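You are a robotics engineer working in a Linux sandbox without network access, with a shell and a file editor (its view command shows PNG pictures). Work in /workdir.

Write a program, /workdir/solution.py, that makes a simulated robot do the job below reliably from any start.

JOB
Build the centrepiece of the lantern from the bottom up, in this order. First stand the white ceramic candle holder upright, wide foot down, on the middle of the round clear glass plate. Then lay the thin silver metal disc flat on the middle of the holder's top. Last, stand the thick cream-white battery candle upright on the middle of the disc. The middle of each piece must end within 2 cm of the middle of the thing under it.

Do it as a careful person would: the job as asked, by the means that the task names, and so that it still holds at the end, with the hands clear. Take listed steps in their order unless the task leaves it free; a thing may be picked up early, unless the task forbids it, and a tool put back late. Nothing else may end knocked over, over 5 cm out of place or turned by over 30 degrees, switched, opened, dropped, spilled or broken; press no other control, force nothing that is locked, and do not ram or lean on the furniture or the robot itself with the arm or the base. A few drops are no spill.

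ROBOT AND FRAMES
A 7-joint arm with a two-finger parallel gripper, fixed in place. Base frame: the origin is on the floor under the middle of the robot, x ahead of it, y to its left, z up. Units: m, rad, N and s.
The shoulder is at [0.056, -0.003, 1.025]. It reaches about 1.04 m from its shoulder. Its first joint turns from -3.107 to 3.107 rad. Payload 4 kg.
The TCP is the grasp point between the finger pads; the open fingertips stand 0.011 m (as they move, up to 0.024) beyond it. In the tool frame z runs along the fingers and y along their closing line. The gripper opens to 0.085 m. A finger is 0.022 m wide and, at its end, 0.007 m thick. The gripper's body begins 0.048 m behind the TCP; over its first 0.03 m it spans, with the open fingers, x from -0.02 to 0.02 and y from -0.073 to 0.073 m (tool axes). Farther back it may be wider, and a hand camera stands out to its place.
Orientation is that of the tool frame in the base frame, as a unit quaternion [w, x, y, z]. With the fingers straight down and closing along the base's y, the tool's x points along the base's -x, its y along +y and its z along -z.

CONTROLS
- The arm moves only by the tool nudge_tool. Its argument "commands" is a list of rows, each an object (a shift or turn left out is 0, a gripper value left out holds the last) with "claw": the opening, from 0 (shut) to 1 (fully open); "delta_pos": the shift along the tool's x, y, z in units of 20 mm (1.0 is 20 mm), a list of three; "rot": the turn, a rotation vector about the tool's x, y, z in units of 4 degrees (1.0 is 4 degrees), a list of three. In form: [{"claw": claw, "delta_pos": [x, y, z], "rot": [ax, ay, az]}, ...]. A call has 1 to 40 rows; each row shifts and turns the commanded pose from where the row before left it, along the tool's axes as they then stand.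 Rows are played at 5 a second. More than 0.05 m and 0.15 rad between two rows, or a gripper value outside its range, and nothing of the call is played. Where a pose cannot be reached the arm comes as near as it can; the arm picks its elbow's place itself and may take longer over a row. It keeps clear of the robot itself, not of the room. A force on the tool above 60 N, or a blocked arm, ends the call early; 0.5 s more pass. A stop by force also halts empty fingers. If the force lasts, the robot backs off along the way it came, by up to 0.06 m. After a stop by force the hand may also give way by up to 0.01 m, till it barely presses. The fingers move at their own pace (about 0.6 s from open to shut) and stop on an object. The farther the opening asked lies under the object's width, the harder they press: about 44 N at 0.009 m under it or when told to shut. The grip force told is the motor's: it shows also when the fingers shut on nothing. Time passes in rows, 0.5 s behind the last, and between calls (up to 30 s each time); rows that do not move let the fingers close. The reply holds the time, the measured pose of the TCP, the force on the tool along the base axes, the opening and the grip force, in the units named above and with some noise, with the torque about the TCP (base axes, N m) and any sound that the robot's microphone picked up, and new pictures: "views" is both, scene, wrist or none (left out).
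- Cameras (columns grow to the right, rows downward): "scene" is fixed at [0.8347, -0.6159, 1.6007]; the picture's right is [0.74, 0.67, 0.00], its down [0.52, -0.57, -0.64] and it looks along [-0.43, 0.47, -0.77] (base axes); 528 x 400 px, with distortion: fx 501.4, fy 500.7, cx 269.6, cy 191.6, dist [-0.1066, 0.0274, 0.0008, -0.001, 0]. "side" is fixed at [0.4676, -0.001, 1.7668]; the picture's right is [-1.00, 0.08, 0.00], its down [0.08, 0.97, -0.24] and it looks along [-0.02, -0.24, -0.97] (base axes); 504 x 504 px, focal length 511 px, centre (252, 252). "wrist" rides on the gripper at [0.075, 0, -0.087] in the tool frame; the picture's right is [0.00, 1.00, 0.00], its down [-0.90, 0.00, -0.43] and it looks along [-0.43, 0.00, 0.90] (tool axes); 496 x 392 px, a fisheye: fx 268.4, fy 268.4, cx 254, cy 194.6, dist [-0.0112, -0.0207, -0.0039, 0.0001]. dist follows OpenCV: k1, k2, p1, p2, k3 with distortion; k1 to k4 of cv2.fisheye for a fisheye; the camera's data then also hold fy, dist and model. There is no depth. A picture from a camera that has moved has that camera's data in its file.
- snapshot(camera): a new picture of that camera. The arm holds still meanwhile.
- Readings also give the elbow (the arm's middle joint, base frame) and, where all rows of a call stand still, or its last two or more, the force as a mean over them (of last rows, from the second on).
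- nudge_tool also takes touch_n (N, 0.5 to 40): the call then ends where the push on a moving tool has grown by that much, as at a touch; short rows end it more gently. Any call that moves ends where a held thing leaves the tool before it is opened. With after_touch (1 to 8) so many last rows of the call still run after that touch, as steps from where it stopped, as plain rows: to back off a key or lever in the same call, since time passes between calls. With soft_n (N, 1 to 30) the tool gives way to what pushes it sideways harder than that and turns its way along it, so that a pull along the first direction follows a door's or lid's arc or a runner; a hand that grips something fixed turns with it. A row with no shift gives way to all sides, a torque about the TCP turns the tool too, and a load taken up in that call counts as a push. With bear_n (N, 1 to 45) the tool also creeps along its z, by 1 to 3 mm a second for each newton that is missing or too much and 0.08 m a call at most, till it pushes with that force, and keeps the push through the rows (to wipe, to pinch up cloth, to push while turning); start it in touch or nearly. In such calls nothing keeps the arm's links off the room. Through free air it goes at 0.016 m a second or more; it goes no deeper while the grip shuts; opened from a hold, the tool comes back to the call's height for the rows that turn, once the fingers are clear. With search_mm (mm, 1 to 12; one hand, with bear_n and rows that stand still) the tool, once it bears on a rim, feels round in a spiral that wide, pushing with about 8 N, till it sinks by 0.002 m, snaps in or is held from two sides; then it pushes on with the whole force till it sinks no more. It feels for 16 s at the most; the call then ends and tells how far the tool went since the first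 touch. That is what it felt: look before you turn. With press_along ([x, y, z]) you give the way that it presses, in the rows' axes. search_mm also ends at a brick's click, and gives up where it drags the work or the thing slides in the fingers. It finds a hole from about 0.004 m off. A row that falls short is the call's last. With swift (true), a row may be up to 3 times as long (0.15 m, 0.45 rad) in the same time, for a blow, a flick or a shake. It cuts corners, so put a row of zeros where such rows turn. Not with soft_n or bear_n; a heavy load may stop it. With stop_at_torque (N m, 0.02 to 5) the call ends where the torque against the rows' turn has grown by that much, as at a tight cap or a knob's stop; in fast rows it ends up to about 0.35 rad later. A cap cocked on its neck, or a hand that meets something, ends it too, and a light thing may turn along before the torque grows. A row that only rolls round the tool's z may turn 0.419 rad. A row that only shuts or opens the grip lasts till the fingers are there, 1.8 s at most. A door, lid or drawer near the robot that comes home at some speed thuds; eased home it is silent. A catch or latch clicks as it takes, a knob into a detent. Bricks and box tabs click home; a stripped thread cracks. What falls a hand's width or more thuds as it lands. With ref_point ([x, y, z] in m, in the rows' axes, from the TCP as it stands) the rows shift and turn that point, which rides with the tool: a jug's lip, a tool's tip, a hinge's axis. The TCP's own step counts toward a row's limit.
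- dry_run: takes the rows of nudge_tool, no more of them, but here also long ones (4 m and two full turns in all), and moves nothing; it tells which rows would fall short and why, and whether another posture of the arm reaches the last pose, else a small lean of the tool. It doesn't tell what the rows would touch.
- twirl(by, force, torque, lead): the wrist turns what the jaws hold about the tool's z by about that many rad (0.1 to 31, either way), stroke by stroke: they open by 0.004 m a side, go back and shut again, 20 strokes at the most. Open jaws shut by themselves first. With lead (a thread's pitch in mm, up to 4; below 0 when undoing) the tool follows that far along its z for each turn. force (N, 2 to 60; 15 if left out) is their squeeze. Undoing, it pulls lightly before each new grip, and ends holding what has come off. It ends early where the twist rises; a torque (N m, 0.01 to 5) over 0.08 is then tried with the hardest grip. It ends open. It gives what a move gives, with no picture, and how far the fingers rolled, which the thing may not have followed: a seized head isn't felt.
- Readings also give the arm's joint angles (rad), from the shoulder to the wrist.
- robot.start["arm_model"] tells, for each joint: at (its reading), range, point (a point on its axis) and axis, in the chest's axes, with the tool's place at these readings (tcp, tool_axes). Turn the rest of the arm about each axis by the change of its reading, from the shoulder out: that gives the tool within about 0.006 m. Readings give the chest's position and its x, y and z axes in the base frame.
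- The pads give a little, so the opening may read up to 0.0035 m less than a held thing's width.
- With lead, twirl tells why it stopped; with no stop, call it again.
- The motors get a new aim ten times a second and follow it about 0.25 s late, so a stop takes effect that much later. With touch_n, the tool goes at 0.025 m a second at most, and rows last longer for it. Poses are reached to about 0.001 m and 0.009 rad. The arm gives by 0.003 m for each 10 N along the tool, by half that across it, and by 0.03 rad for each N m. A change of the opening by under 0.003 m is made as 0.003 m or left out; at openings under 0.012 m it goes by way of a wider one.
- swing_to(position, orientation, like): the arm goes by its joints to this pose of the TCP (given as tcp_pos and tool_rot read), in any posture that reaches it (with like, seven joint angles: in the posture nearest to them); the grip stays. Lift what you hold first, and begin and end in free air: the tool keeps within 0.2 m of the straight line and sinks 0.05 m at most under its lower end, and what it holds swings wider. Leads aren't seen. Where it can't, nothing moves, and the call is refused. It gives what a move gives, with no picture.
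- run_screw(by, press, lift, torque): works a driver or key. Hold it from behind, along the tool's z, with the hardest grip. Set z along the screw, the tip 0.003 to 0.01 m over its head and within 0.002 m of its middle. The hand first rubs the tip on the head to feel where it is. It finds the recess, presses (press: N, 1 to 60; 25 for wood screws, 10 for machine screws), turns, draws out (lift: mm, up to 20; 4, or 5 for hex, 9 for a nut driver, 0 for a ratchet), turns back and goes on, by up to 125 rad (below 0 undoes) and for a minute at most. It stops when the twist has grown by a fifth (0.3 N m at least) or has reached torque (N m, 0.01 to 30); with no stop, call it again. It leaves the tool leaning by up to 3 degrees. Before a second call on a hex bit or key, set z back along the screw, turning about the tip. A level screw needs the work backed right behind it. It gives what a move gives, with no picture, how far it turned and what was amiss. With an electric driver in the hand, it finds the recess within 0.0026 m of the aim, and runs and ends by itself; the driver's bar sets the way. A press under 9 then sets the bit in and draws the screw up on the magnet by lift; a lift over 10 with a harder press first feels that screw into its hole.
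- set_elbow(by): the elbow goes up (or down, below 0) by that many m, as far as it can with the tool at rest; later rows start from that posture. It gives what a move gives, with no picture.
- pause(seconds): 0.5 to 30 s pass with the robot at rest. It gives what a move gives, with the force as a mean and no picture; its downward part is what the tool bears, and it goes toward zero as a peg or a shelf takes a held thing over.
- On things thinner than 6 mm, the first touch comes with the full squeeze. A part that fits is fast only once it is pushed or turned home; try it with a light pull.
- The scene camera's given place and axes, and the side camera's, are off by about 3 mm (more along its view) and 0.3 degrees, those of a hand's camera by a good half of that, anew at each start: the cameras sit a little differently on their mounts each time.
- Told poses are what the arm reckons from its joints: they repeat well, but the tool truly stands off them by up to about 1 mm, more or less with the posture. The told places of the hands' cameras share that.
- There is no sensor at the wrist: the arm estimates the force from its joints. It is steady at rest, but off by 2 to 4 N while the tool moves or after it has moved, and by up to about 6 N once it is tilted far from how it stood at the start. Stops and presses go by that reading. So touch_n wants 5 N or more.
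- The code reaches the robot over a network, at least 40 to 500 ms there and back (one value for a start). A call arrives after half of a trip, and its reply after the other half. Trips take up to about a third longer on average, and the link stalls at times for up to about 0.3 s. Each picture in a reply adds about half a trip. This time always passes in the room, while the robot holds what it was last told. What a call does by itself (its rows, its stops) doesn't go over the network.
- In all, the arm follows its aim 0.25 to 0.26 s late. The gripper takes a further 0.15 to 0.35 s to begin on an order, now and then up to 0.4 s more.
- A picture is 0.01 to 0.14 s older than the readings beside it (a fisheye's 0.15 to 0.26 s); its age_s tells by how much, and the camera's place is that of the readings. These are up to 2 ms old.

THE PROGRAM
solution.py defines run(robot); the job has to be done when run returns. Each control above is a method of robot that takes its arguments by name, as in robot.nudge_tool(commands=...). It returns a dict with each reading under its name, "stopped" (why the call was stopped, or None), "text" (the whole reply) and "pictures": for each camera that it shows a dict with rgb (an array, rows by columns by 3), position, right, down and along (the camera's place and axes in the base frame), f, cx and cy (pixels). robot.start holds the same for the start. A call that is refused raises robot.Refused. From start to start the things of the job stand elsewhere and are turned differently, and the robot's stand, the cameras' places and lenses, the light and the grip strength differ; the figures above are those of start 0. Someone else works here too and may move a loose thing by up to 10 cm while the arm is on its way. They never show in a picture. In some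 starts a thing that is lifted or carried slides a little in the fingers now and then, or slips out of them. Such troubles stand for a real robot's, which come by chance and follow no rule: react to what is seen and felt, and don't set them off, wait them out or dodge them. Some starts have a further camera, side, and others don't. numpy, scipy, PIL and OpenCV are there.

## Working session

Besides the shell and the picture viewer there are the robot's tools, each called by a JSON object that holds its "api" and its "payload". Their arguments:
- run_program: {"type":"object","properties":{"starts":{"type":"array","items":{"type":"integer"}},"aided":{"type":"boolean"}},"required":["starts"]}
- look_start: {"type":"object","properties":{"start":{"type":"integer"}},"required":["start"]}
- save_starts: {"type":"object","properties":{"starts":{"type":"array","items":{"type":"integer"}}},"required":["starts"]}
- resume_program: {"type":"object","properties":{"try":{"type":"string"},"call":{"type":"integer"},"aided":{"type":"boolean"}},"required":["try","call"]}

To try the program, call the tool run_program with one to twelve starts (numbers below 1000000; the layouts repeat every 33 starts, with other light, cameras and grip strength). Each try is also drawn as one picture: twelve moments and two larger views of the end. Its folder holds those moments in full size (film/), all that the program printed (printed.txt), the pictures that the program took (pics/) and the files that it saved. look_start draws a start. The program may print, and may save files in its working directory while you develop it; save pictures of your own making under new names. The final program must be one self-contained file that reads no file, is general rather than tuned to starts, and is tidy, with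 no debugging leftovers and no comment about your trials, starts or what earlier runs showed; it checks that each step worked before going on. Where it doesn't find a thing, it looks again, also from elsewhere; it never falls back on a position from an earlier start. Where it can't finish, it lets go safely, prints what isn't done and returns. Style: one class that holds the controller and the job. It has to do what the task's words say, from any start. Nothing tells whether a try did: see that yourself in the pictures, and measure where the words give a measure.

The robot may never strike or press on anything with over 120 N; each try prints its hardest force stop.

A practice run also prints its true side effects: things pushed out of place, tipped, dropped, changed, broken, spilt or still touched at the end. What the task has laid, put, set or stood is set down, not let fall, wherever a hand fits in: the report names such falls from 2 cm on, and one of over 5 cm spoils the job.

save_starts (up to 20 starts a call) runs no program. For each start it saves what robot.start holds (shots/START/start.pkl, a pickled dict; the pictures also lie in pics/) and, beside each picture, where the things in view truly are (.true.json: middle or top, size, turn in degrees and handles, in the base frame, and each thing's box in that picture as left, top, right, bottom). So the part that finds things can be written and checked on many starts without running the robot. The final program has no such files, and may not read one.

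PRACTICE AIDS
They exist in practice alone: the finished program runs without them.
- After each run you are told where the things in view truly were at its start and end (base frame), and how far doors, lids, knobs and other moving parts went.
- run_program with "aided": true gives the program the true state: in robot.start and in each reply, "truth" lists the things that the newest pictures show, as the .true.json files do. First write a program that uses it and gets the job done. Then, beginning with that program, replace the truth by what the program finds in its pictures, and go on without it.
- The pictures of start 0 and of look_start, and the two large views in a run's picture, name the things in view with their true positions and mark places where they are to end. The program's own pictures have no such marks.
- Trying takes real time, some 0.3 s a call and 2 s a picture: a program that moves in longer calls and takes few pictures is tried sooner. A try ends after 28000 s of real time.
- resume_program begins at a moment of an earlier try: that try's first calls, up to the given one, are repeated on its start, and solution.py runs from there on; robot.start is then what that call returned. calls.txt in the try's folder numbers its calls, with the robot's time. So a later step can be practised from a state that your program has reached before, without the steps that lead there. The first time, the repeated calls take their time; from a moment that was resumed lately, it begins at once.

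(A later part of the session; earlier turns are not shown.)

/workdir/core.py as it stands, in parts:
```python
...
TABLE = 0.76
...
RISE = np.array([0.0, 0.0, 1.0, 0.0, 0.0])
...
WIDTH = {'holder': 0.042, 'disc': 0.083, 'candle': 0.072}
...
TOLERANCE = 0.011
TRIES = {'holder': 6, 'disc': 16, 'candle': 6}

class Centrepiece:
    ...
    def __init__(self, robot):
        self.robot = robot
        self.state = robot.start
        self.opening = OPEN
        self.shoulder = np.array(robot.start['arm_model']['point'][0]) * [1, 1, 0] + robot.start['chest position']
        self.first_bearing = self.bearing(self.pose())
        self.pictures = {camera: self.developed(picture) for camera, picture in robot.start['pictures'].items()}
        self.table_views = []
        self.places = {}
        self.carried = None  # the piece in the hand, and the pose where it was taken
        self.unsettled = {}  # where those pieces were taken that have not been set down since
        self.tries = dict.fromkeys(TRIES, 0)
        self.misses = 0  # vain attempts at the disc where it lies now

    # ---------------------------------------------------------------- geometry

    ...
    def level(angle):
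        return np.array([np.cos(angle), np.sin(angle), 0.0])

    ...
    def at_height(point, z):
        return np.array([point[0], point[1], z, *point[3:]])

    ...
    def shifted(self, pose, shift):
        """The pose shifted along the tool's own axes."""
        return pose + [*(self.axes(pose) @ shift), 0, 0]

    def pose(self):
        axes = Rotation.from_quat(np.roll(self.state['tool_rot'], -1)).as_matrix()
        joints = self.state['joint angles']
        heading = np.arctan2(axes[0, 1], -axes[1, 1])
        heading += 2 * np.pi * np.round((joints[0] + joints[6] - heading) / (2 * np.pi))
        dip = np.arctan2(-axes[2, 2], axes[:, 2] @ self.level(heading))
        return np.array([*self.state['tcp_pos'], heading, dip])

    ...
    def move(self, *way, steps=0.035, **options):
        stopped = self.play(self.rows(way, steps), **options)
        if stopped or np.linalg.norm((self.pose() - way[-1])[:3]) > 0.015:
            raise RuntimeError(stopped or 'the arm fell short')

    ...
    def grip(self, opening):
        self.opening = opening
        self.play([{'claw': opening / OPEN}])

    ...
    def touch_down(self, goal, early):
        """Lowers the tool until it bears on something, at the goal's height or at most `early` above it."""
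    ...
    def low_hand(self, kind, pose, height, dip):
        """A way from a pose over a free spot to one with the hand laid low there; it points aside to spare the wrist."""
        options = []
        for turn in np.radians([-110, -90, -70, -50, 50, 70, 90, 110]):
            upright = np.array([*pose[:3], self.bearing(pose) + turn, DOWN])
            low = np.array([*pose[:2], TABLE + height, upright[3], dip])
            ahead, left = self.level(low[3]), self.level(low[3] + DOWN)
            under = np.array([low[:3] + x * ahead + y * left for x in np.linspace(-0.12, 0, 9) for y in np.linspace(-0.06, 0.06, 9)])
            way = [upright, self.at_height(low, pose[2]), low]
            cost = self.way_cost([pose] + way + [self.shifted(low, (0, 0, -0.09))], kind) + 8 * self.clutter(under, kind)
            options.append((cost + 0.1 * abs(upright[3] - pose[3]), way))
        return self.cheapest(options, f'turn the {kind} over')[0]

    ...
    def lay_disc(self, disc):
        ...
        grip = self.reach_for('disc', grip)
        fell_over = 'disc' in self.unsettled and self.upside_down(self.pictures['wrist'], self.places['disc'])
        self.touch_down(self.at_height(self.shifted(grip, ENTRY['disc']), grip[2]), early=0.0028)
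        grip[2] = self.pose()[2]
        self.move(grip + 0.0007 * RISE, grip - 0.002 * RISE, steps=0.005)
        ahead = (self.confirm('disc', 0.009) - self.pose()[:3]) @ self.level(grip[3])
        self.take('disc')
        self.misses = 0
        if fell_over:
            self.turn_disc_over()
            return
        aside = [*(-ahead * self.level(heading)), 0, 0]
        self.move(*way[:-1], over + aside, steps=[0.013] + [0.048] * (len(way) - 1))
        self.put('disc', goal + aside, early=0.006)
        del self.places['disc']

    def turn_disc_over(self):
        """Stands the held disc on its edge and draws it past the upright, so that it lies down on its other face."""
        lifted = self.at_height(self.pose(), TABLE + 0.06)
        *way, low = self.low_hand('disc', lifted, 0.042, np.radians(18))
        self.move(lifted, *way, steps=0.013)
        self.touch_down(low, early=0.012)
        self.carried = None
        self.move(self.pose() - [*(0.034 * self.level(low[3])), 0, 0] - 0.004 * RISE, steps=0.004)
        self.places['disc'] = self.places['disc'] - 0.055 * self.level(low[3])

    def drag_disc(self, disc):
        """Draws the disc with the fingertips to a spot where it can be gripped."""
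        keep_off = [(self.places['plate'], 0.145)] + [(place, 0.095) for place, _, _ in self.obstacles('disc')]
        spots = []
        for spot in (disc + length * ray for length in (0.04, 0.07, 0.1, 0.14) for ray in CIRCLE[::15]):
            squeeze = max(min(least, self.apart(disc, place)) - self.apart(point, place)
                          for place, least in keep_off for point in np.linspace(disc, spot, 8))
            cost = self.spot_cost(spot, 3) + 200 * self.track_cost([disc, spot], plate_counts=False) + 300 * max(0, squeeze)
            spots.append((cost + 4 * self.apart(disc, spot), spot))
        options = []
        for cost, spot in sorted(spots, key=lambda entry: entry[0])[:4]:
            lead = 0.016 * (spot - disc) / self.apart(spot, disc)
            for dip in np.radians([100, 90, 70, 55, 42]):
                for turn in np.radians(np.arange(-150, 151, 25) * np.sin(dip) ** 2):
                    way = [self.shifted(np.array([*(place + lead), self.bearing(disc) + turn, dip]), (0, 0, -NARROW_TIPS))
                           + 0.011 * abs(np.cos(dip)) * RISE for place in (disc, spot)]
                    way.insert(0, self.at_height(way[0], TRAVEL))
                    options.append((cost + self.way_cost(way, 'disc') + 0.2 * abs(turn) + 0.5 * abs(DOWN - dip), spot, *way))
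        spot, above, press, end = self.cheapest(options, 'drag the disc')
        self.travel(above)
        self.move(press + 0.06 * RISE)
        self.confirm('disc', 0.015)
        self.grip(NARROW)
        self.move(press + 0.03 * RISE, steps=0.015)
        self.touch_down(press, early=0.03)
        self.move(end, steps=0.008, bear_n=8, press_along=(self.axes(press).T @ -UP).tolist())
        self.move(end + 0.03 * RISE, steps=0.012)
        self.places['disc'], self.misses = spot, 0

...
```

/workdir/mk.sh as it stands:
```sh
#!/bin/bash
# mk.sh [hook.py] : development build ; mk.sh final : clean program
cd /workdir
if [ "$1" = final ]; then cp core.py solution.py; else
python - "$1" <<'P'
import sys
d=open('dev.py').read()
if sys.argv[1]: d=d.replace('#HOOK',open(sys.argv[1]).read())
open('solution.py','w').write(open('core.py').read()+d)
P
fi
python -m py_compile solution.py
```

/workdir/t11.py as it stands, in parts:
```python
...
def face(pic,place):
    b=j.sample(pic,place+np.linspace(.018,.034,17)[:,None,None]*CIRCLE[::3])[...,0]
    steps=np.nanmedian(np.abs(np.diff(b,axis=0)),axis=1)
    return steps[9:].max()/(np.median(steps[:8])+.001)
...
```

```bash
cd /workdir && sed -n 290,490p core.py
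```

```text
            for radius in RINGS[kind]:
                columns, rows = np.round(CIRCLE[:, :2].T * radius / cell).astype(int) + size
                np.add.at(kernel, (rows, columns), wave(2 * ANGLES) / (len(ANGLES) * len(RINGS[kind])))
            score += cv2.filter2D(np.nan_to_num(edges.sum(2) / strength), -1, kernel, borderType=cv2.BORDER_CONSTANT)
        score[np.linalg.norm(offsets, axis=2) > reach] = 0
        window = np.ones((2 * int(0.012 / cell) + 1,) * 2, np.uint8)
        peaks = (score == cv2.dilate(score, window)) & (score > 0.1)
        return sorted(zip(score[peaks], near + offsets[peaks]), key=lambda peak: -peak[0])[:25]

    def colour_match(self, picture, kind, place):
        """How well the colour at a place fits the piece, from 0 to 1. Burnt-out parts tell nothing either way."""
        radius = RINGS[kind][0]
        inside, around = (place + radii[:, None, None] * CIRCLE[::6] for radii in (
            np.linspace(0.75 if kind == 'plate' else 0.4, 0.92, 6) * radius, radius + np.linspace(0.008, 0.045, 6)))
        (inside, burnt_inside), (around, burnt_around) = (
            (self.sample(picture, points), self.sample(picture, points, 'burnt') > 0) for points in (inside, around))
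        seen = np.isfinite(inside[..., 0])
        if seen.sum() < 150:
            return 0.0
        brightness = np.median(inside[seen][:, 0])
        lit = around[..., 0] > brightness - 0.6
        if lit.sum() < 40 or brightness < 4.3:
            return 0.0
        doubt = max(burnt_inside[seen].mean(), burnt_around[lit].mean())
        inside, around = inside[seen & ~burnt_inside], around[lit & ~burnt_around]
        if min(len(inside), len(around)) < 30:
            return 0.8
        brighter, *tint = np.median(inside, axis=0) - np.median(around, axis=0)
        misfit = (self.apart(tint, TINT[kind]) / TINT_SPREAD[kind] / (1 + 0.7 * doubt)) ** 4
        return 1 / (1 + misfit + (max(0, abs(brighter) - 0.15) / 0.2) ** 2)

    def candidates(self, picture, kind, near, reach):
        """[(score, place)] by circles and colour together, best first."""
        found = [(score * self.colour_match(picture, kind, place), place)
                 for score, place in self.circles(picture, kind, near, reach)]
        return sorted(found, key=lambda candidate: -candidate[0])

    def labelled(self, picture, place):
        """Whether the middle of a top shows the dark bars of the holder's label."""
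        middle, top = (self.sample(picture, place + radii[:, None, None] * CIRCLE[::6])[..., 0]
                       for radii in (np.linspace(0.002, 0.016, 8), np.linspace(0.02, 0.04, 4)))
        return np.mean(middle < np.nanmedian(top) - 0.13) > 0.1

    def in_line(self, picture, place, other):
        """Whether the line of sight to a place passes through a tall piece whose top is at `other`."""
        eye = picture['position']
        return any(self.apart(eye + (place - eye) * (z - eye[2]) / (place - eye)[2], other) < 0.03
                   for z in np.linspace(TABLE, other[2], 6))

    def locate(self, picture, kind, near, reach, others=()):
        """The piece's place in a close picture, or None. `others` are places of pieces not to be taken for it."""
        found = [(score * (1 - 1.5 * self.apart(place, near)), place)
                 for score, place in self.candidates(picture, kind, near, reach)
                 if score > LEAST_SCORE[kind] and (kind != 'holder' or self.labelled(picture, place))
                 and not any(self.in_line(picture, place, other) for other in others)]
        return max(found, key=lambda candidate: candidate[0], default=(0, None))[1]

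    def confirm(self, kind, reach):
        """Looks whether the piece is still where it was last seen, and returns its place."""
        found = self.circles(self.look(), kind, self.places[kind], reach + 0.004)
        if not found or found[0][0] < 0.3 or self.apart(found[0][1], self.places[kind]) > reach:
            raise RuntimeError(f'the {kind} is not where it was')
        return found[0][1]

    @staticmethod
    def clutter_layer(picture):
        """1 where a picture from above shows anything but bare table: edges, and dark or strongly coloured patches."""
        tones = cv2.GaussianBlur(picture['tones'], (0, 0), 0.7)
        lit = tones[..., 0] > np.percentile(tones[..., 0], 90) - 0.5
        brighter, yellower, _ = cv2.split(tones - np.median(tones[lit], axis=0))
        slope = np.linalg.norm(np.gradient(tones * [1, 1.5, 1.5], axis=(0, 1)), axis=(0, 3))
        marked = np.uint8((slope > max(0.016, 3 * np.median(slope[lit]))) | (brighter < -0.9) | (yellower > 0.15))
        marked = cv2.morphologyEx(marked, cv2.MORPH_CLOSE, cv2.getStructuringElement(cv2.MORPH_ELLIPSE, (15, 15)))
        _, labels, blobs, _ = cv2.connectedComponentsWithStats(marked)
        return np.float32(marked * (blobs[:, cv2.CC_STAT_AREA] > 150)[labels])

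    def clutter(self, points, own, plate_counts=True):
        """The share of these points that no view of this attempt shows as bare table, the piece `own` aside."""
        points = points.reshape(1, -1, 3) * [1, 1, 0] + TABLE * UP
        taken = np.min([np.nan_to_num(self.sample(view, points, 'clutter'), nan=1) for view in self.table_views], axis=0)
        from_own, from_plate = (np.linalg.norm((points - self.places[kind])[..., :2], axis=2) for kind in (own, 'plate'))
        return np.mean(np.where(from_plate < 0.108, plate_counts, taken * (from_own > 0.049)))

    def upside_down(self, picture, disc):
        """Whether the disc shows its plain underside instead of the step around its dished middle."""
        brightness = self.sample(picture, disc + np.linspace(0.018, 0.034, 17)[:, None, None] * CIRCLE[::3])[..., 0]
        slopes = np.nanmedian(np.abs(np.diff(brightness, axis=0)), axis=1)
        return slopes[9:].max() < 2 * (np.median(slopes[:8]) + 0.001)

    # ---------------------------------------------------------------- searching

    def look_over(self, place, height=0.37):
        """A picture from that height over the table, as nearly from straight above the place as the arm reaches."""
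        heading, poses = self.bearing(place), []
        for lean in np.radians([0, 8, -8, 16, -16, 24, -24, 32, 40]):
            eye = self.at_height(place, TABLE + height) - (TABLE + height - place[2]) * np.tan(lean) * self.level(heading)
            poses.append(self.shifted(np.array([*eye, heading, CAMERA_DIP - lean]), -CAMERA))
        self.travel(min(poses, key=self.reach_cost))
        picture = self.look()
        self.table_views.append(dict(picture, clutter=self.clutter_layer(picture)))
        return picture

    def sightings(self, kind, pictures):
        """The likeliest places of a piece standing on the table, by the votes of several pictures."""
        lists, places = [], []
        for picture in pictures:
            depth = (TABLE + HEIGHT[kind] - picture['position'][2]) / picture['along'][2]
            lists.append(self.candidates(picture, kind, picture['position'] + depth * picture['along'], 0.7 * depth + 0.1))
        votes = [(sum(max([0] + [score for score, spot in found if self.apart(place, spot) < 0.025]) for found in lists), place)
                 for _, place in sum(lists, [])]
        for vote, place in sorted(votes, key=lambda entry: -entry[0]):
            if vote > 0.25 and 0.28 < self.apart(place, self.shoulder) < 1 and all(self.apart(place, p) > 0.08 for p in places):
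                places.append(place)
        return places[:3]

    def guesses(self, kind):
        """Places to try: the last known one, then what the latest pictures, new ones and a sweep of the hand show."""
        if kind in self.places:
            yield self.at_height(self.places[kind], TABLE + HEIGHT[kind])
        else:
            yield from self.sightings(kind, self.pictures.values())[:2]
        yield from self.sightings(kind, [self.look(camera) for camera in self.pictures])
        last_bearing = self.bearing(self.places['plate']) if 'plate' in self.places else self.first_bearing / 4
        for bearing in np.linspace(last_bearing, self.first_bearing, 3):
            for distance in (0.7, 0.5):
                spot = self.at_height(self.shoulder + distance * self.level(bearing), TABLE)
                yield from self.sightings(kind, [self.look_over(spot, 0.45)])

    def find(self, kind, height=0.37):
        """The place of a piece that stands on the table or the plate, measured from above it."""
        others = [place for place, _, _ in self.obstacles(kind) if kind == 'disc']
        for place in self.guesses(kind):
            for _ in range(4):
                seen = self.locate(self.look_over(place, height), kind, place, 0.2, others)
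                if seen is None:
                    break
                if self.apart(seen, place) < 0.025:
                    self.places[kind] = seen
                    return seen
                place = seen
        raise LookupError(f'the {kind} is nowhere to be seen')

    # ---------------------------------------------------------------- planning

    def obstacles(self, own):
        """The tall pieces other than `own`, as (place, radius, height of the top)."""
        return [(self.places[kind], RINGS[kind][0], self.places[kind][2] + extra)
                for kind, extra in (('holder', 0.004), ('candle', FLAME)) if kind != own and kind in self.places]

    def reach_cost(self, pose):
        wrist = self.wrist(pose)
        span = np.linalg.norm(wrist)
        beyond = span > 0.72 or span < 0.27 or np.hypot(wrist[0], wrist[1]) < 0.24
        return 10 * max(0, 0.36 - span, span - 0.66) + 100 * beyond

    def way_cost(self, way, own, carried=False):
        """Grows as the way strains the arm or brings the hand, or the piece it carries, near a tall piece."""
        gap, strain = 1.0, 0.0
        for a, b in zip(way, way[1:]):
            for pose in np.linspace(a, b, int(np.linalg.norm((b - a) * [1, 1, 1, 0.2, 0.2]) / 0.03) + 2):
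                strain = max(strain, self.reach_cost(pose))
                balls = pose[:3] + HAND_BALLS[:, :3] @ self.axes(pose).T
                for place, radius, top in self.obstacles(own):
                    beside = np.linalg.norm((balls - place)[:, :2], axis=1) - radius
                    over = balls[:, 2] - top
                    gap = min(gap, np.min(np.where(over > 0, np.hypot(np.maximum(beside, 0), over), beside) - HAND_BALLS[:, 3]))
                    if carried and pose[2] - GRIP_HEIGHT[own] < top + 0.005:
                        gap = min(gap, self.apart(pose, place) - radius - RINGS[own][0])
        return strain + 40 * max(0, 0.04 - gap) + 100 * (gap < 0.008)

    def approach(self, kind, grip):
        entry = self.shifted(grip, ENTRY[kind])
        return [self.at_height(entry, max(entry[2] + 0.05, TRAVEL)), entry, grip]

    def grips(self, kind, place, most):
        """[(cost, pose)] for holding a piece whose top is at the place, turned by up to `most` degrees; best first."""
        liked = (0, 0.5, -0.5)[(self.tries[kind] - 1) % 3]
        foot, options = place[2] - HEIGHT[kind], []
        for turn in np.radians(np.arange(-most, most + 1, 10)):
            heading = self.bearing(place) + turn
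            grip = self.at_height([*(place - SHORT[kind] * self.level(heading)), heading, GRIP_DIP[kind]], foot + GRIP_HEIGHT[kind])
            cost = self.way_cost(self.approach(kind, grip), kind) + 0.3 * abs(turn - liked)
            if kind != 'holder' and foot < TABLE + 0.02:
                ahead, left = self.level(grip[3]), self.level(grip[3] + DOWN)
                prints = [place + x * ahead + side * y * left for x in np.linspace(-0.045, 0.015, 7)
                          for y in (0.05, 0.058, 0.066) for side in (-1, 1)]
                cost += (15 if kind == 'disc' else 1) * self.clutter(np.array(prints), kind)
            options.append((cost, grip))
        return sorted(options, key=lambda option: option[0])

    def routes(self, start, end):
        """The straight way between two poses, and ways that bow out to either side."""
        along = end - start
        aside = np.array([-along[1], along[0], 0, 0, 0]) / (self.apart(start, end) + 1e-9)
        return [[start, end]] + [[start, start + share * along + bow * aside, end]
                                 for share in (0.15, 0.6) for bow in (-0.14, -0.07, -0.03, 0.03, 0.07, 0.14)]

    def length(self, way):
        return sum(np.linalg.norm((b - a)[:3]) for a, b in zip(way, way[1:]))

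    def track_cost(self, way, plate_counts=True):
```

```bash
cd /workdir && cat lg.sh ins.py sh.py h_drop.py h_flip.py h_r1.py; ls runs
```

```text
#!/bin/bash
# lg.sh rundir [from-pattern] [n]: compact log
sed -e 's/array//g; s/  */ /g; s/ q \[[^]]*\]//; s/stopped in row/row/; s/the force on the tool changed by as.*/TOUCH/' /workdir/runs/$1/log.txt | if [ -n "$2" ]; then grep -m1 -A${3:-40} -e "$2"; else cat; fi | cut -c1-210
import sys,re
for d in sys.argv[1:]:
    print('==',d); last=''
    for l in open(f'runs/{d}/log.txt'):
        if ' look #' in l: last=l.split()[1]
        if l.startswith('INSPECT'):
            nums=re.findall(r'\(array\(\[([^\]]*)\]\), (\d+)\)',l)
            if len(nums)==4:
                P=[[float(x) for x in a.split(',')] for a,t in nums]
                print('\n'+last,' | '.join('%s %+.0f %+.0f z%.0f t%s'%(k,(p[0]-P[3][0])*1e3,(p[1]-P[3][1])*1e3,(p[2]-.76)*1e3,t) for k,p,(a,t) in zip('HDC',P,nums)),end=' ')
        elif l.startswith('##'): print('>',l[3:].replace('Trouble with the ','').replace('stopped in row','row').strip()[:48],end=' ')
    print()
import pickle,sys,cv2,numpy as np
ims=[]
for a in sys.argv[1:]:
    d,ids=a.split(':'); sh=pickle.load(open(f'runs/{d}/shots.pkl','rb'))
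    for i in ids.split(','):
        im=cv2.resize(sh[int(i)]['pic']['rgb'][:,:,::-1],(372,294),interpolation=cv2.INTER_AREA)
        cv2.putText(im,f"{d.split('start')[1]} #{i}",(5,18),0,0.6,(0,0,255),2); ims.append(im)
n=min(4,len(ims))
while len(ims)%n: ims.append(ims[0]*0)
cv2.imwrite('v/a.png',np.vstack([np.hstack(ims[k:k+n]) for k in range(0,len(ims),n)]))
class Exp(Dev):
    drops = [0.06, 0.088, 0.11, 0.027]
    def move(self, *way, **o):
        if self.carried and self.carried[0] == 'disc' and len(way) > 2 and way[-1][2] > .88 and self.drops:
            d = self.drops.pop(0); h = self.places['holder']
            out = (way[-2] - way[-1]) * [1, 1, 0, 0, 0]; out /= np.linalg.norm(out)
            if d == 'slat':
                s = [t for t in self.robot.snapshot(camera='side')['truth'] if t['name'] == 'wooden slat']
                p = min((np.array(t['centre']) for t in s), key=lambda p: np.linalg.norm(p[:2]))
                p = p + 0.035 * (h - p) / self.apart(h, p)
                end = np.array([*p[:2], *way[-1][2:]])
            else:
                end = way[-1] + d * out
            super().move(*way[:-1], end, **o)
            self.grip(OPEN); print(f'DROP {d}')
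            raise RuntimeError('dropped')
        return super().move(*way, **o)
    def stand_candle(self, c):
        raise LookupError('end of test')
JOB = Exp
class Exp(Dev):
    drops = [0.06]
    def move(self, *way, **o):
        if self.carried and self.carried[0] == 'disc' and len(way) > 2 and self.drops:
            d = self.drops.pop(0); h = self.places['holder']
            out = (way[-2] - way[-1]) * [1, 1, 0, 0, 0]; out /= np.linalg.norm(out)
            if d == 'slat':
                s = [t for t in self.robot.snapshot(camera='side')['truth'] if t['name'] == 'wooden slat']
                p = min((np.array(t['centre']) for t in s), key=lambda p: np.linalg.norm(p[:2]))
                p = p + 0.035 * (h - p) / self.apart(h, p)
                end = np.array([*p[:2], *way[-1][2:]])
            else:
                end = way[-1] + d * out
            super().move(*way[:-1], end, **o)
            self.grip(OPEN); print(f'DROP {d}')
            raise RuntimeError('dropped')
        return super().move(*way, **o)
JOB = Exp
class Exp(Dev):
    def build(self):
        self.opening = OPEN
        for i in range(7):
            self.look('side'); self.look('scene'); self.look()
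            log('EXP', self.state['clock'], self.pose(), self.truth['holder']['pos'], self.truth['holder']['tilt'], self.truth['holder']['yaw'])
            self.move(self.shifted(self.pose(), (0, 0, -0.015)), steps=0.012)
        return []
    def __init__(self, robot):
        robot.start.setdefault('pictures', {})
        if 'arm_model' not in robot.start: robot.start['arm_model'] = {'point': [[0.056, -0.003, 0]]}
        super().__init__(robot)
JOB = Exp
003_start0
004_start0
005_start0
006_start0
006_start1
007_start0
007_start1
008_start2
008_start3
008_start4
008_start5
008_start6
008_start7
008_start8
008_start9
009_start0
009_start2
009_start7
012_start1
012_start5
012_start8
013_start10
013_start11
013_start12
013_start13
013_start14
013_start15
013_start16
013_start18
014_start0
014_start14
015_start0
015_start1
015_start14
016_start1
016_start10
016_start12
016_start17
016_start19
016_start20
017_start1
018_start17
018_start19
018_start20
019_start20
020_start17
020_start20
021_start17
021_start20
022_start13
```

```bash
cd /workdir && python - <<'P'
s=open('core.py').read()
a=s.index("    def turn_disc_over(self):"); b=s.index("    def drag_disc(self, disc):")
s=s[:a]+'''    def turn_disc_over(self):
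        """Stands the held disc on its edge and draws it past the upright, so that it lies down on its other face."""
        self.turnings += 1
        lifted, pinch = self.at_height(self.pose(), TABLE + 0.06), self.shifted(self.pose(), (0, 0, 0.008))
        *way, low = self.low_hand('disc', lifted, 0.042, np.radians(15))
        # The table holds the disc back while the fingertips roll on its rim, which adds to the turn of the hand.
        roll = [self.shifted(pinch + [0, 0, 0.002 + 0.0115 * np.sin(tilt), 0, tilt], (0, 0, -0.008))
                for tilt in np.radians(np.linspace(6, 28, 5))]
        self.move(*roll, self.at_height(roll[-1], lifted[2]), *way, steps=0.013)
        self.touch_down(low, early=0.012)
        self.carried = None
        self.grip(WIDTH['disc'] - 0.002)
        self.move(self.pose() - 0.004 * RISE, self.pose() - [*(0.03 * self.level(low[3])), 0, 0] - 0.007 * RISE, steps=0.004)
        self.places['disc'] = self.places['disc'] - 0.04 * self.level(low[3])

'''+s[b:]
s=s.replace("""        self.misses = 0  # vain attempts at the disc where it lies now
""","""        self.misses = 0  # vain attempts at the disc where it lies now
        self.turnings = 0  # attempts to turn the disc right side up after a fall
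""")
s=s.replace("        if fell_over:\n","        if fell_over and self.turnings < 6:\n")
s=s.replace("for x in np.linspace(-0.12, 0, 9) for y in np.linspace(-0.06, 0.06, 9)])","for x in np.linspace(-0.24, 0, 13) for y in np.linspace(-0.07, 0.07, 9)])")
s=s.replace("TRIES = {'holder': 6, 'disc': 16, 'candle': 6}","TRIES = {'holder': 6, 'disc': 24, 'candle': 8}")
open('core.py','w').write(s)
P
./mk.sh
```

```text
(no output)
```

{"api": "run_program", "payload": {"starts": [21,22,23,24,25,26,27,28,29,30,31,32], "aided": true}}

```text
start 21: the program ran to its end; ended at 170 s after 92 calls; force stops 0; side effects: none; picture: runs/023_start21/film.png
truly, at the start (base frame, m): candle holder middle [0.659, -0.299, 0.818], turned 124.0 degrees; round glass plate top [0.701, -0.08, 0.764], turned 0.0 degrees; metal disc middle [0.431, -0.561, 0.762], turned -176.0 degrees; battery candle middle [0.8, -0.31, 0.811], turned 0.0 degrees; metal disc top [0.431, -0.561, 0.763], turned -176.0 degrees; wooden slat middle [0.55, -0.031, 0.773], turned 101.0 degrees; adhesive tube cap middle [0.437, -0.003, 0.779], turned -9.0 degrees; craft adhesive tube middle [0.446, 0.059, 0.771], turned -9.0 degrees; round glass plate middle [0.701, -0.08, 0.762], turned 0.0 degrees; wooden slat middle [0.721, 0.087, 0.773], turned -5.0 degrees; wooden slat middle [0.735, 0.065, 0.773], turned -5.0 degrees; wooden slat middle [0.841, -0.155, 0.773], turned 96.0 degrees
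truly, at the end (base frame, m): candle holder middle [0.705, -0.077, 0.822], turned 142.0 degrees; round glass plate top [0.701, -0.08, 0.764], turned 0.0 degrees; metal disc middle [0.705, -0.073, 0.882], turned -178.0 degrees; battery candle middle [0.704, -0.071, 0.935], turned 17.0 degrees; metal disc top [0.705, -0.073, 0.883], turned -178.0 degrees; round glass plate middle [0.701, -0.08, 0.762], turned 0.0 degrees; wooden slat middle [0.55, -0.031, 0.773], turned 101.0 degrees; wooden slat middle [0.735, 0.065, 0.773], turned -5.0 degrees; wooden slat middle [0.721, 0.087, 0.773], turned -5.0 degrees; wooden slat middle [0.841, -0.155, 0.773], turned 96.0 degrees; adhesive tube cap middle [0.437, -0.003, 0.779], turned -9.0 degrees; craft adhesive tube middle [0.446, 0.059, 0.771], turned -9.0 degrees; loaded glue stick middle [1.033, -0.18, 0.918], slid to 0.0 (shut 0.0, open 0.134); hot glue gun middle [1.021, -0.219, 0.792], turned 74.0 degrees
truly, parts that move: loaded glue stick slides from 0 (shut) to 134 (open) mm: 0 at the start, 0 to 0 on the way, 0 at the end; glue gun trigger turns from 0 (shut) to 20 (open) degrees: -0 at the start, -0 to -0 on the way, -0 at the end; battery candle button slides from 0 (shut) to 3 (open) mm: -0 at the start, -0 to -0 on the way, -0 at the end; glue gun stand turns from 0 (shut) to 120 (open) degrees: -0 at the start, -0 to -0 on the way, -0 at the end
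Trouble with the disc: the disc is not where it was
drag
left [] t 170

start 22: the program ran to its end; ended at 108 s after 61 calls; force stops 0; side effects: none; picture: runs/023_start22/film.png
truly, at the start (base frame, m): candle holder middle [0.01, -0.68, 0.818], turned -106.0 degrees; round glass plate top [0.475, -0.517, 0.764], turned -45.0 degrees; metal disc middle [0.144, -0.505, 0.762], turned 77.0 degrees; battery candle middle [0.287, -0.659, 0.811], turned 153.0 degrees; metal disc top [0.144, -0.505, 0.763], turned 77.0 degrees; adhesive tube cap middle [0.342, -0.275, 0.779], turned -54.0 degrees; wooden slat middle [0.403, -0.375, 0.773], turned 56.0 degrees; battery candle button middle [0.322, -0.677, 0.778], slid to -0.0 (shut 0.0, open 0.003)
truly, at the end (base frame, m): candle holder middle [0.479, -0.522, 0.822], turned -73.0 degrees; round glass plate top [0.475, -0.517, 0.764], turned -45.0 degrees; metal disc middle [0.479, -0.522, 0.882], turned 77.0 degrees; battery candle middle [0.482, -0.523, 0.935], turned 173.0 degrees; metal disc top [0.479, -0.522, 0.883], turned 77.0 degrees; battery candle button middle [0.52, -0.528, 0.901], slid to -0.0 (shut 0.0, open 0.003); round glass plate middle [0.475, -0.517, 0.762], turned -45.0 degrees; wooden slat middle [0.403, -0.375, 0.773], turned 56.0 degrees; wooden slat middle [0.601, -0.438, 0.773], turned -50.0 degrees; wooden slat middle [0.607, -0.413, 0.773], turned -50.0 degrees; wooden slat middle [0.521, -0.669, 0.773], turned 51.0 degrees; adhesive tube cap middle [0.342, -0.275, 0.779], turned -54.0 degrees; craft adhesive tube middle [0.393, -0.238, 0.771], turned -54.0 degrees; loaded glue stick middle [0.638, -0.822, 0.918], slid to 0.0 (shut 0.0, open 0.134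); hot glue gun middle [0.603, -0.842, 0.792], turned 29.0 degrees; small wooden block middle [0.248, -0.749, 0.765], turned 35.0 degrees
truly, parts that move: battery candle button slides from 0 (shut) to 3 (open) mm: -0 at the start, -0 to -0 on the way, -0 at the end; loaded glue stick slides from 0 (shut) to 134 (open) mm: 0 at the start, 0 to 0 on the way, 0 at the end; glue gun trigger turns from 0 (shut) to 20 (open) degrees: -0 at the start, -0 to -0 on the way, -0 at the end
left [] t 108

start 23: the program ran to its end; ended at 128 s after 63 calls; force stops 0; side effects: none; picture: runs/023_start23/film.png
truly, at the start (base frame, m): candle holder middle [0.168, -0.477, 0.818], turned 87.0 degrees; round glass plate top [0.51, -0.482, 0.764], turned -45.0 degrees; metal disc middle [0.131, -0.653, 0.762], turned 95.0 degrees; battery candle middle [0.417, -0.714, 0.811], turned -45.0 degrees; metal disc top [0.131, -0.653, 0.763], turned 95.0 degrees; adhesive tube cap middle [0.378, -0.24, 0.779], turned -54.0 degrees; wooden slat middle [0.438, -0.34, 0.773], turned 56.0 degrees; small wooden block middle [0.283, -0.714, 0.765], turned 35.0 degrees; small wooden block middle [0.205, -0.785, 0.765], turned -57.0 degrees; craft adhesive tube middle [0.428, -0.203, 0.771], turned -54.0 degrees; small wooden block middle [0.257, -0.787, 0.765], turned -37.0 degrees; round glass plate middle [0.51, -0.482, 0.762], turned -45.0 degrees
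truly, at the end (base frame, m): candle holder middle [0.513, -0.485, 0.822], turned 99.0 degrees; round glass plate top [0.51, -0.482, 0.764], turned -45.0 degrees; metal disc middle [0.516, -0.483, 0.882], turned 96.0 degrees; battery candle middle [0.513, -0.478, 0.935], turned -28.0 degrees; metal disc top [0.516, -0.483, 0.883], turned 96.0 degrees; round glass plate middle [0.51, -0.482, 0.762], turned -45.0 degrees; wooden slat middle [0.438, -0.34, 0.773], turned 56.0 degrees; wooden slat middle [0.636, -0.403, 0.773], turned -50.0 degrees; wooden slat middle [0.642, -0.378, 0.773], turned -50.0 degrees; wooden slat middle [0.556, -0.633, 0.773], turned 51.0 degrees; adhesive tube cap middle [0.378, -0.24, 0.779], turned -54.0 degrees; loaded glue stick middle [0.673, -0.787, 0.918], slid to 0.0 (shut 0.0, open 0.134); craft adhesive tube middle [0.428, -0.203, 0.771], turned -54.0 degrees; hot glue gun middle [0.638, -0.806, 0.792], turned 29.0 degrees; small wooden block middle [0.283, -0.714, 0.765], turned 35.0 degrees; wooden finial middle [0.339, -0.778, 0.785], turned -45.0 degrees
truly, parts that move: loaded glue stick slides from 0 (shut) to 134 (open) mm: 0 at the start, 0 to 0 on the way, 0 at the end; glue gun trigger turns from 0 (shut) to 20 (open) degrees: -0 at the start, -0 to -0 on the way, -0 at the end; battery candle button slides from 0 (shut) to 3 (open) mm: -0 at the start, -0 to -0 on the way, -0 at the end; glue gun stand turns from 0 (shut) to 120 (open) degrees: -0 at the start, -0 to -0 on the way, -0 at the end
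left [] t 128

start 24: the program ran to its end; ended at 110 s after 61 calls; force stops 0; side effects: none; picture: runs/023_start24/film.png
truly, at the start (base frame, m): candle holder middle [0.058, -0.721, 0.818], turned 169.0 degrees; round glass plate top [0.475, -0.517, 0.764], turned -45.0 degrees; metal disc middle [0.166, -0.51, 0.762], turned 117.0 degrees; battery candle middle [0.335, -0.691, 0.811], turned 15.0 degrees; metal disc top [0.166, -0.51, 0.763], turned 117.0 degrees
truly, at the end (base frame, m): candle holder middle [0.476, -0.516, 0.822], turned -163.0 degrees; round glass plate top [0.475, -0.517, 0.764], turned -45.0 degrees; metal disc middle [0.478, -0.513, 0.882], turned 117.0 degrees; battery candle middle [0.481, -0.509, 0.935], turned 32.0 degrees; metal disc top [0.478, -0.513, 0.883], turned 117.0 degrees; round glass plate middle [0.475, -0.517, 0.762], turned -45.0 degrees; wooden slat middle [0.403, -0.375, 0.773], turned 56.0 degrees; wooden slat middle [0.601, -0.438, 0.773], turned -50.0 degrees; wooden slat middle [0.607, -0.413, 0.773], turned -50.0 degrees; wooden slat middle [0.521, -0.669, 0.773], turned 51.0 degrees; adhesive tube cap middle [0.342, -0.275, 0.779], turned -54.0 degrees; craft adhesive tube middle [0.393, -0.238, 0.771], turned -54.0 degrees; loaded glue stick middle [0.638, -0.822, 0.918], slid to 0.0 (shut 0.0, open 0.134); hot glue gun middle [0.603, -0.842, 0.792], turned 29.0 degrees
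truly, parts that move: loaded glue stick slides from 0 (shut) to 134 (open) mm: 0 at the start, 0 to 0 on the way, 0 at the end; battery candle button slides from 0 (shut) to 3 (open) mm: -0 at the start, -0 to -0 on the way, -0 at the end; glue gun trigger turns from 0 (shut) to 20 (open) degrees: -0 at the start, -0 to -0 on the way, -0 at the end
left [] t 110

start 25: the program ran to its end; ended at 221 s after 116 calls; force stops 0; side effects: none; picture: runs/023_start25/film.png
truly, at the start (base frame, m): candle holder middle [0.458, -0.38, 0.818], turned 49.0 degrees; round glass plate top [0.651, 0.02, 0.764], turned 0.0 degrees; metal disc middle [0.403, -0.509, 0.762], turned -82.0 degrees; battery candle middle [0.75, -0.21, 0.811], turned 0.0 degrees; metal disc top [0.403, -0.509, 0.763], turned -82.0 degrees; wooden slat middle [0.5, 0.069, 0.773], turned 101.0 degrees; adhesive tube cap middle [0.387, 0.097, 0.779], turned -9.0 degrees; small wooden block middle [0.655, -0.305, 0.765], turned 80.0 degrees; round glass plate middle [0.651, 0.02, 0.762], turned 0.0 degrees
truly, at the end (base frame, m): candle holder middle [0.65, 0.026, 0.822], turned 82.0 degrees; round glass plate top [0.651, 0.02, 0.764], turned 0.0 degrees; metal disc middle [0.65, 0.03, 0.882], turned -75.0 degrees; battery candle middle [0.653, 0.03, 0.935], turned -4.0 degrees; metal disc top [0.65, 0.03, 0.883], turned -75.0 degrees; round glass plate middle [0.651, 0.02, 0.762], turned 0.0 degrees; wooden slat middle [0.5, 0.069, 0.773], turned 101.0 degrees; wooden slat middle [0.685, 0.165, 0.773], turned -5.0 degrees; wooden slat middle [0.671, 0.187, 0.773], turned -5.0 degrees; wooden slat middle [0.791, -0.055, 0.773], turned 96.0 degrees; adhesive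 tube cap middle [0.387, 0.097, 0.779], turned -9.0 degrees; craft adhesive tube middle [0.396, 0.159, 0.771], turned -9.0 degrees; loaded glue stick middle [0.983, -0.08, 0.918], slid to 0.0 (shut 0.0, open 0.134); hot glue gun middle [0.971, -0.119, 0.792], turned 74.0 degrees; small wooden block middle [0.655, -0.305, 0.765], turned 80.0 degrees
truly, parts that move: loaded glue stick slides from 0 (shut) to 134 (open) mm: 0 at the start, 0 to 0 on the way, 0 at the end; battery candle button slides from 0 (shut) to 3 (open) mm: -0 at the start, -0 to -0 on the way, -0 at the end; glue gun trigger turns from 0 (shut) to 20 (open) degrees: -0 at the start, -0 to -0 on the way, -0 at the end; glue gun stand turns from 0 (shut) to 120 (open) degrees: -0 at the start, -0 to -0 on the way, -0 at the end
Trouble with the disc: the disc is not where it was
drag
Trouble with the disc: stopped in row 12: the held thing left the tool; the commanded pose
left [] t 221

start 26: the program ran to its end; ended at 189 s after 101 calls; force stops 0; side effects: none; picture: runs/023_start26/film.png
truly, at the start (base frame, m): candle holder middle [0.139, -0.625, 0.818], turned 16.0 degrees; round glass plate top [0.439, -0.482, 0.764], turned -45.0 degrees; metal disc middle [0.028, -0.688, 0.762], turned 15.0 degrees; battery candle middle [0.281, -0.665, 0.811], turned 135.0 degrees; metal disc top [0.028, -0.688, 0.763], turned 15.0 degrees; wooden slat middle [0.367, -0.34, 0.773], turned 56.0 degrees; adhesive tube cap middle [0.307, -0.24, 0.779], turned -54.0 degrees; craft adhesive tube middle [0.357, -0.203, 0.771], turned -54.0 degrees; round glass plate middle [0.439, -0.482, 0.762], turned -45.0 degrees; small wooden block middle [0.212, -0.714, 0.765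], turned 35.0 degrees; wooden slat middle [0.565, -0.403, 0.773], turned -50.0 degrees; wooden slat middle [0.572, -0.378, 0.773], turned -50.0 degrees
truly, at the end (base frame, m): candle holder middle [0.446, -0.481, 0.822], turned 48.0 degrees; round glass plate top [0.439, -0.482, 0.764], turned -45.0 degrees; metal disc middle [0.449, -0.479, 0.882], turned 19.0 degrees; battery candle middle [0.452, -0.48, 0.935], turned 176.0 degrees; metal disc top [0.449, -0.479, 0.883], turned 19.0 degrees; round glass plate middle [0.439, -0.482, 0.762], turned -45.0 degrees; wooden slat middle [0.367, -0.34, 0.773], turned 56.0 degrees; wooden slat middle [0.565, -0.403, 0.773], turned -50.0 degrees; wooden slat middle [0.572, -0.378, 0.773], turned -50.0 degrees; wooden slat middle [0.485, -0.633, 0.773], turned 51.0 degrees; adhesive tube cap middle [0.307, -0.24, 0.779], turned -54.0 degrees; craft adhesive tube middle [0.357, -0.203, 0.771], turned -54.0 degrees; loaded glue stick middle [0.603, -0.787, 0.918], slid to 0.0 (shut 0.0, open 0.134); hot glue gun middle [0.567, -0.806, 0.792], turned 29.0 degrees
truly, parts that move: loaded glue stick slides from 0 (shut) to 134 (open) mm: 0 at the start, 0 to 0 on the way, 0 at the end; glue gun trigger turns from 0 (shut) to 20 (open) degrees: -0 at the start, -0 to -0 on the way, -0 at the end
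drag
Trouble with the disc: stopped in row 10: the held thing left the tool; the commanded pose
left [] t 189

start 27: the program ran to its end; ended at 119 s after 61 calls; force stops 0; side effects: none; picture: runs/023_start27/film.png
truly, at the start (base frame, m): candle holder middle [0.187, -0.537, 0.818], turned 13.0 degrees; round glass plate top [0.51, -0.482, 0.764], turned -45.0 degrees; metal disc middle [0.043, -0.612, 0.762], turned -47.0 degrees; battery candle middle [0.379, -0.674, 0.811], turned 145.0 degrees; metal disc top [0.043, -0.612, 0.763], turned -47.0 degrees
truly, at the end (base frame, m): candle holder middle [0.513, -0.482, 0.822], turned 23.0 degrees; round glass plate top [0.51, -0.482, 0.764], turned -45.0 degrees; metal disc middle [0.516, -0.482, 0.882], turned -48.0 degrees; battery candle middle [0.519, -0.481, 0.935], turned 163.0 degrees; metal disc top [0.516, -0.482, 0.883], turned -48.0 degrees; round glass plate middle [0.51, -0.482, 0.762], turned -45.0 degrees; wooden slat middle [0.438, -0.34, 0.773], turned 56.0 degrees; wooden slat middle [0.636, -0.403, 0.773], turned -50.0 degrees; wooden slat middle [0.642, -0.378, 0.773], turned -50.0 degrees; wooden slat middle [0.556, -0.633, 0.773], turned 51.0 degrees; adhesive tube cap middle [0.378, -0.24, 0.779], turned -54.0 degrees; craft adhesive tube middle [0.428, -0.203, 0.771], turned -54.0 degrees; loaded glue stick middle [0.674, -0.787, 0.918], slid to 0.0 (shut 0.0, open 0.134); hot glue gun middle [0.638, -0.806, 0.792], turned 29.0 degrees; small wooden block middle [0.283, -0.714, 0.765], turned 35.0 degrees
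truly, parts that move: loaded glue stick slides from 0 (shut) to 134 (open) mm: 0 at the start, 0 to 0 on the way, 0 at the end; glue gun trigger turns from 0 (shut) to 20 (open) degrees: -0 at the start, -0 to -0 on the way, -0 at the end
left [] t 119

start 28: the program ran to its end; ended at 149 s after 74 calls; force stops 0; side effects: none; picture: runs/023_start28/film.png
truly, at the start (base frame, m): candle holder middle [0.171, -0.614, 0.818], turned 8.0 degrees; round glass plate top [0.51, -0.482, 0.764], turned -45.0 degrees; metal disc middle [0.19, -0.46, 0.762], turned -97.0 degrees; battery candle middle [0.374, -0.672, 0.811], turned 108.0 degrees; metal disc top [0.19, -0.46, 0.763], turned -97.0 degrees; small wooden block middle [0.283, -0.714, 0.765], turned 35.0 degrees; small wooden block middle [0.205, -0.785, 0.765], turned -57.0 degrees
truly, at the end (base frame, m): candle holder middle [0.513, -0.481, 0.822], turned 27.0 degrees; round glass plate top [0.51, -0.482, 0.764], turned -45.0 degrees; metal disc middle [0.513, -0.479, 0.882], turned -96.0 degrees; battery candle middle [0.514, -0.481, 0.935], turned 127.0 degrees; metal disc top [0.513, -0.479, 0.883], turned -96.0 degrees; battery candle button middle [0.537, -0.512, 0.901], slid to -0.0 (shut 0.0, open 0.003); round glass plate middle [0.51, -0.482, 0.762], turned -45.0 degrees; wooden slat middle [0.438, -0.34, 0.773], turned 56.0 degrees; wooden slat middle [0.636, -0.403, 0.773], turned -50.0 degrees; wooden slat middle [0.642, -0.378, 0.773], turned -50.0 degrees; wooden slat middle [0.556, -0.633, 0.773], turned 51.0 degrees; adhesive tube cap middle [0.378, -0.24, 0.779], turned -54.0 degrees; craft adhesive tube middle [0.428, -0.203, 0.771], turned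 -54.0 degrees; loaded glue stick middle [0.674, -0.787, 0.918], slid to 0.0 (shut 0.0, open 0.134); hot glue gun middle [0.638, -0.806, 0.792], turned 29.0 degrees; small wooden block middle [0.283, -0.714, 0.765], turned 35.0 degrees
truly, parts that move: battery candle button slides from 0 (shut) to 3 (open) mm: -0 at the start, -0 to -0 on the way, -0 at the end; loaded glue stick slides from 0 (shut) to 134 (open) mm: 0 at the start, 0 to 0 on the way, 0 at the end; glue gun trigger turns from 0 (shut) to 20 (open) degrees: -0 at the start, -0 to -0 on the way, -0 at the end
Trouble with the holder: the holder is not where it was
left [] t 149

start 29: the program ran to its end; ended at 133 s after 77 calls; force stops 0; side effects: none; picture: runs/023_start29/film.png
truly, at the start (base frame, m): candle holder middle [0.185, -0.563, 0.818], turned -131.0 degrees; round glass plate top [0.439, -0.411, 0.764], turned -45.0 degrees; metal disc middle [-0.002, -0.697, 0.762], turned 94.0 degrees; battery candle middle [0.347, -0.643, 0.811], turned -45.0 degrees; metal disc top [-0.002, -0.697, 0.763], turned 94.0 degrees; wooden slat middle [0.367, -0.269, 0.773], turned 56.0 degrees; adhesive tube cap middle [0.307, -0.169, 0.779], turned -54.0 degrees; round glass plate middle [0.439, -0.411, 0.762], turned -45.0 degrees; craft adhesive tube middle [0.357, -0.132, 0.771], turned -54.0 degrees; wooden slat middle [0.565, -0.332, 0.773], turned -50.0 degrees; wooden slat middle [0.572, -0.307, 0.773], turned -50.0 degrees; wooden slat middle [0.486, -0.562, 0.773], turned 51.0 degrees; battery candle button middle [0.319, -0.616, 0.778], slid to -0.0 (shut 0.0, open 0.003)
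truly, at the end (base frame, m): candle holder middle [0.438, -0.411, 0.822], turned -101.0 degrees; round glass plate top [0.439, -0.411, 0.764], turned -45.0 degrees; metal disc middle [0.441, -0.41, 0.882], turned 94.0 degrees; battery candle middle [0.442, -0.408, 0.935], turned -35.0 degrees; metal disc top [0.441, -0.41, 0.883], turned 94.0 degrees; round glass plate middle [0.439, -0.411, 0.762], turned -45.0 degrees; wooden slat middle [0.367, -0.269, 0.773], turned 56.0 degrees; wooden slat middle [0.565, -0.332, 0.773], turned -50.0 degrees; wooden slat middle [0.572, -0.307, 0.773], turned -50.0 degrees; wooden slat middle [0.486, -0.562, 0.773], turned 51.0 degrees; adhesive tube cap middle [0.307, -0.169, 0.779], turned -54.0 degrees; craft adhesive tube middle [0.357, -0.132, 0.771], turned -54.0 degrees; loaded glue stick middle [0.603, -0.716, 0.918], slid to 0.0 (shut 0.0, open 0.134); hot glue gun middle [0.568, -0.735, 0.792], turned 29.0 degrees; small wooden block middle [0.212, -0.643, 0.765], turned 35.0 degrees
truly, parts that move: battery candle button slides from 0 (shut) to 3 (open) mm: -0 at the start, -0 to -0 on the way, -0 at the end; loaded glue stick slides from 0 (shut) to 134 (open) mm: 0 at the start, 0 to 0 on the way, 0 at the end; glue gun trigger turns from 0 (shut) to 20 (open) degrees: -0 at the start, -0 to -0 on the way, -0 at the end; glue gun stand turns from 0 (shut) to 120 (open) degrees: -0 at the start, -0 to -0 on the way, -0 at the end
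drag
left [] t 132

start 30: the program ran to its end; ended at 115 s after 62 calls; force stops 0; side effects: none; picture: runs/023_start30/film.png
truly, at the start (base frame, m): candle holder middle [0.286, -0.597, 0.818], turned -172.0 degrees; round glass plate top [0.439, -0.482, 0.764], turned -45.0 degrees; metal disc middle [0.074, -0.667, 0.762], turned 64.0 degrees; battery candle middle [0.347, -0.714, 0.811], turned -45.0 degrees; metal disc top [0.074, -0.667, 0.763], turned 64.0 degrees
truly, at the end (base frame, m): candle holder middle [0.443, -0.48, 0.822], turned -171.0 degrees; round glass plate top [0.439, -0.482, 0.764], turned -45.0 degrees; metal disc middle [0.445, -0.476, 0.882], turned 64.0 degrees; battery candle middle [0.444, -0.476, 0.935], turned -48.0 degrees; metal disc top [0.445, -0.476, 0.883], turned 64.0 degrees; round glass plate middle [0.439, -0.482, 0.762], turned -45.0 degrees; wooden slat middle [0.367, -0.34, 0.773], turned 56.0 degrees; wooden slat middle [0.565, -0.403, 0.773], turned -50.0 degrees; wooden slat middle [0.572, -0.378, 0.773], turned -50.0 degrees; wooden slat middle [0.486, -0.633, 0.773], turned 51.0 degrees; adhesive tube cap middle [0.307, -0.24, 0.779], turned -54.0 degrees; craft adhesive tube middle [0.357, -0.203, 0.771], turned -54.0 degrees; loaded glue stick middle [0.603, -0.787, 0.918], slid to 0.0 (shut 0.0, open 0.134); hot glue gun middle [0.568, -0.806, 0.792], turned 29.0 degrees; small wooden block middle [0.212, -0.714, 0.765], turned 35.0 degrees
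truly, parts that move: loaded glue stick slides from 0 (shut) to 134 (open) mm: 0 at the start, 0 to 0 on the way, 0 at the end; battery candle button slides from 0 (shut) to 3 (open) mm: -0 at the start, -0 to -0 on the way, -0 at the end; glue gun trigger turns from 0 (shut) to 20 (open) degrees: -0 at the start, -0 to -0 on the way, -0 at the end; glue gun stand turns from 0 (shut) to 120 (open) degrees: -0 at the start, -0 to -0 on the way, -0 at the end
left [] t 114

start 31: the program ran to its end; ended at 109 s after 61 calls; force stops 0; side effects: none; picture: runs/023_start31/film.png
truly, at the start (base frame, m): candle holder middle [0.183, -0.504, 0.818], turned -145.0 degrees; round glass plate top [0.439, -0.482, 0.764], turned -45.0 degrees; metal disc middle [0.074, -0.597, 0.762], turned -12.0 degrees; battery candle middle [0.296, -0.66, 0.811], turned -10.0 degrees; metal disc top [0.074, -0.597, 0.763], turned -12.0 degrees
truly, at the end (base frame, m): candle holder middle [0.442, -0.482, 0.822], turned -130.0 degrees; round glass plate top [0.439, -0.482, 0.764], turned -45.0 degrees; metal disc middle [0.443, -0.481, 0.882], turned -11.0 degrees; battery candle middle [0.45, -0.481, 0.935], turned 9.0 degrees; metal disc top [0.443, -0.481, 0.883], turned -11.0 degrees; battery candle button middle [0.411, -0.487, 0.901], slid to -0.0 (shut 0.0, open 0.003); round glass plate middle [0.439, -0.482, 0.762], turned -45.0 degrees; wooden slat middle [0.367, -0.34, 0.773], turned 56.0 degrees; wooden slat middle [0.565, -0.403, 0.773], turned -50.0 degrees; wooden slat middle [0.572, -0.378, 0.773], turned -50.0 degrees; wooden slat middle [0.485, -0.633, 0.773], turned 51.0 degrees; adhesive tube cap middle [0.307, -0.24,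 0.779], turned -54.0 degrees; craft adhesive tube middle [0.357, -0.203, 0.771], turned -54.0 degrees; loaded glue stick middle [0.603, -0.787, 0.918], slid to 0.0 (shut 0.0, open 0.134); hot glue gun middle [0.567, -0.806, 0.792], turned 29.0 degrees
truly, parts that move: battery candle button slides from 0 (shut) to 3 (open) mm: -0 at the start, -0 to -0 on the way, -0 at the end; loaded glue stick slides from 0 (shut) to 134 (open) mm: 0 at the start, 0 to 0 on the way, 0 at the end; glue gun trigger turns from 0 (shut) to 20 (open) degrees: -0 at the start, -0 to -0 on the way, -0 at the end
left [] t 109

start 32: the program ran to its end; ended at 128 s after 62 calls; force stops 0; side effects: none; picture: runs/023_start32/film.png
truly, at the start (base frame, m): candle holder middle [0.054, -0.536, 0.818], turned -136.0 degrees; round glass plate top [0.475, -0.446, 0.764], turned -45.0 degrees; metal disc middle [0.01, -0.655, 0.762], turned 19.0 degrees; battery candle middle [0.382, -0.679, 0.811], turned -45.0 degrees; metal disc top [0.01, -0.655, 0.763], turned 19.0 degrees; wooden slat middle [0.403, -0.304, 0.773], turned 56.0 degrees; adhesive tube cap middle [0.342, -0.205, 0.779], turned -54.0 degrees; round glass plate middle [0.475, -0.446, 0.762], turned -45.0 degrees; craft adhesive tube middle [0.393, -0.168, 0.771], turned -54.0 degrees; small wooden block middle [0.248, -0.679, 0.765], turned 35.0 degrees
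truly, at the end (base frame, m): candle holder middle [0.475, -0.448, 0.822], turned -96.0 degrees; round glass plate top [0.475, -0.446, 0.764], turned -45.0 degrees; metal disc middle [0.478, -0.445, 0.882], turned 19.0 degrees; battery candle middle [0.475, -0.448, 0.935], turned -23.0 degrees; metal disc top [0.478, -0.445, 0.883], turned 19.0 degrees; round glass plate middle [0.475, -0.446, 0.762], turned -45.0 degrees; wooden slat middle [0.403, -0.304, 0.773], turned 56.0 degrees; wooden slat middle [0.601, -0.368, 0.773], turned -50.0 degrees; wooden slat middle [0.607, -0.342, 0.773], turned -50.0 degrees; wooden slat middle [0.521, -0.598, 0.773], turned 51.0 degrees; adhesive tube cap middle [0.342, -0.205, 0.779], turned -54.0 degrees; craft adhesive tube middle [0.393, -0.168, 0.771], turned -54.0 degrees; loaded glue stick middle [0.638, -0.751, 0.918], slid to 0.0 (shut 0.0, open 0.134); hot glue gun middle [0.603, -0.771, 0.792], turned 29.0 degrees; small wooden block middle [0.248, -0.679, 0.765], turned 35.0 degrees
truly, parts that move: loaded glue stick slides from 0 (shut) to 134 (open) mm: 0 at the start, 0 to 0 on the way, 0 at the end; battery candle button slides from 0 (shut) to 3 (open) mm: -0 at the start, -0 to -0 on the way, -0 at the end; glue gun trigger turns from 0 (shut) to 20 (open) degrees: -0 at the start, -0 to -0 on the way, -0 at the end; glue gun stand turns from 0 (shut) to 120 (open) degrees: -0 at the start, -0 to -0 on the way, -0 at the end
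left [] t 127
```

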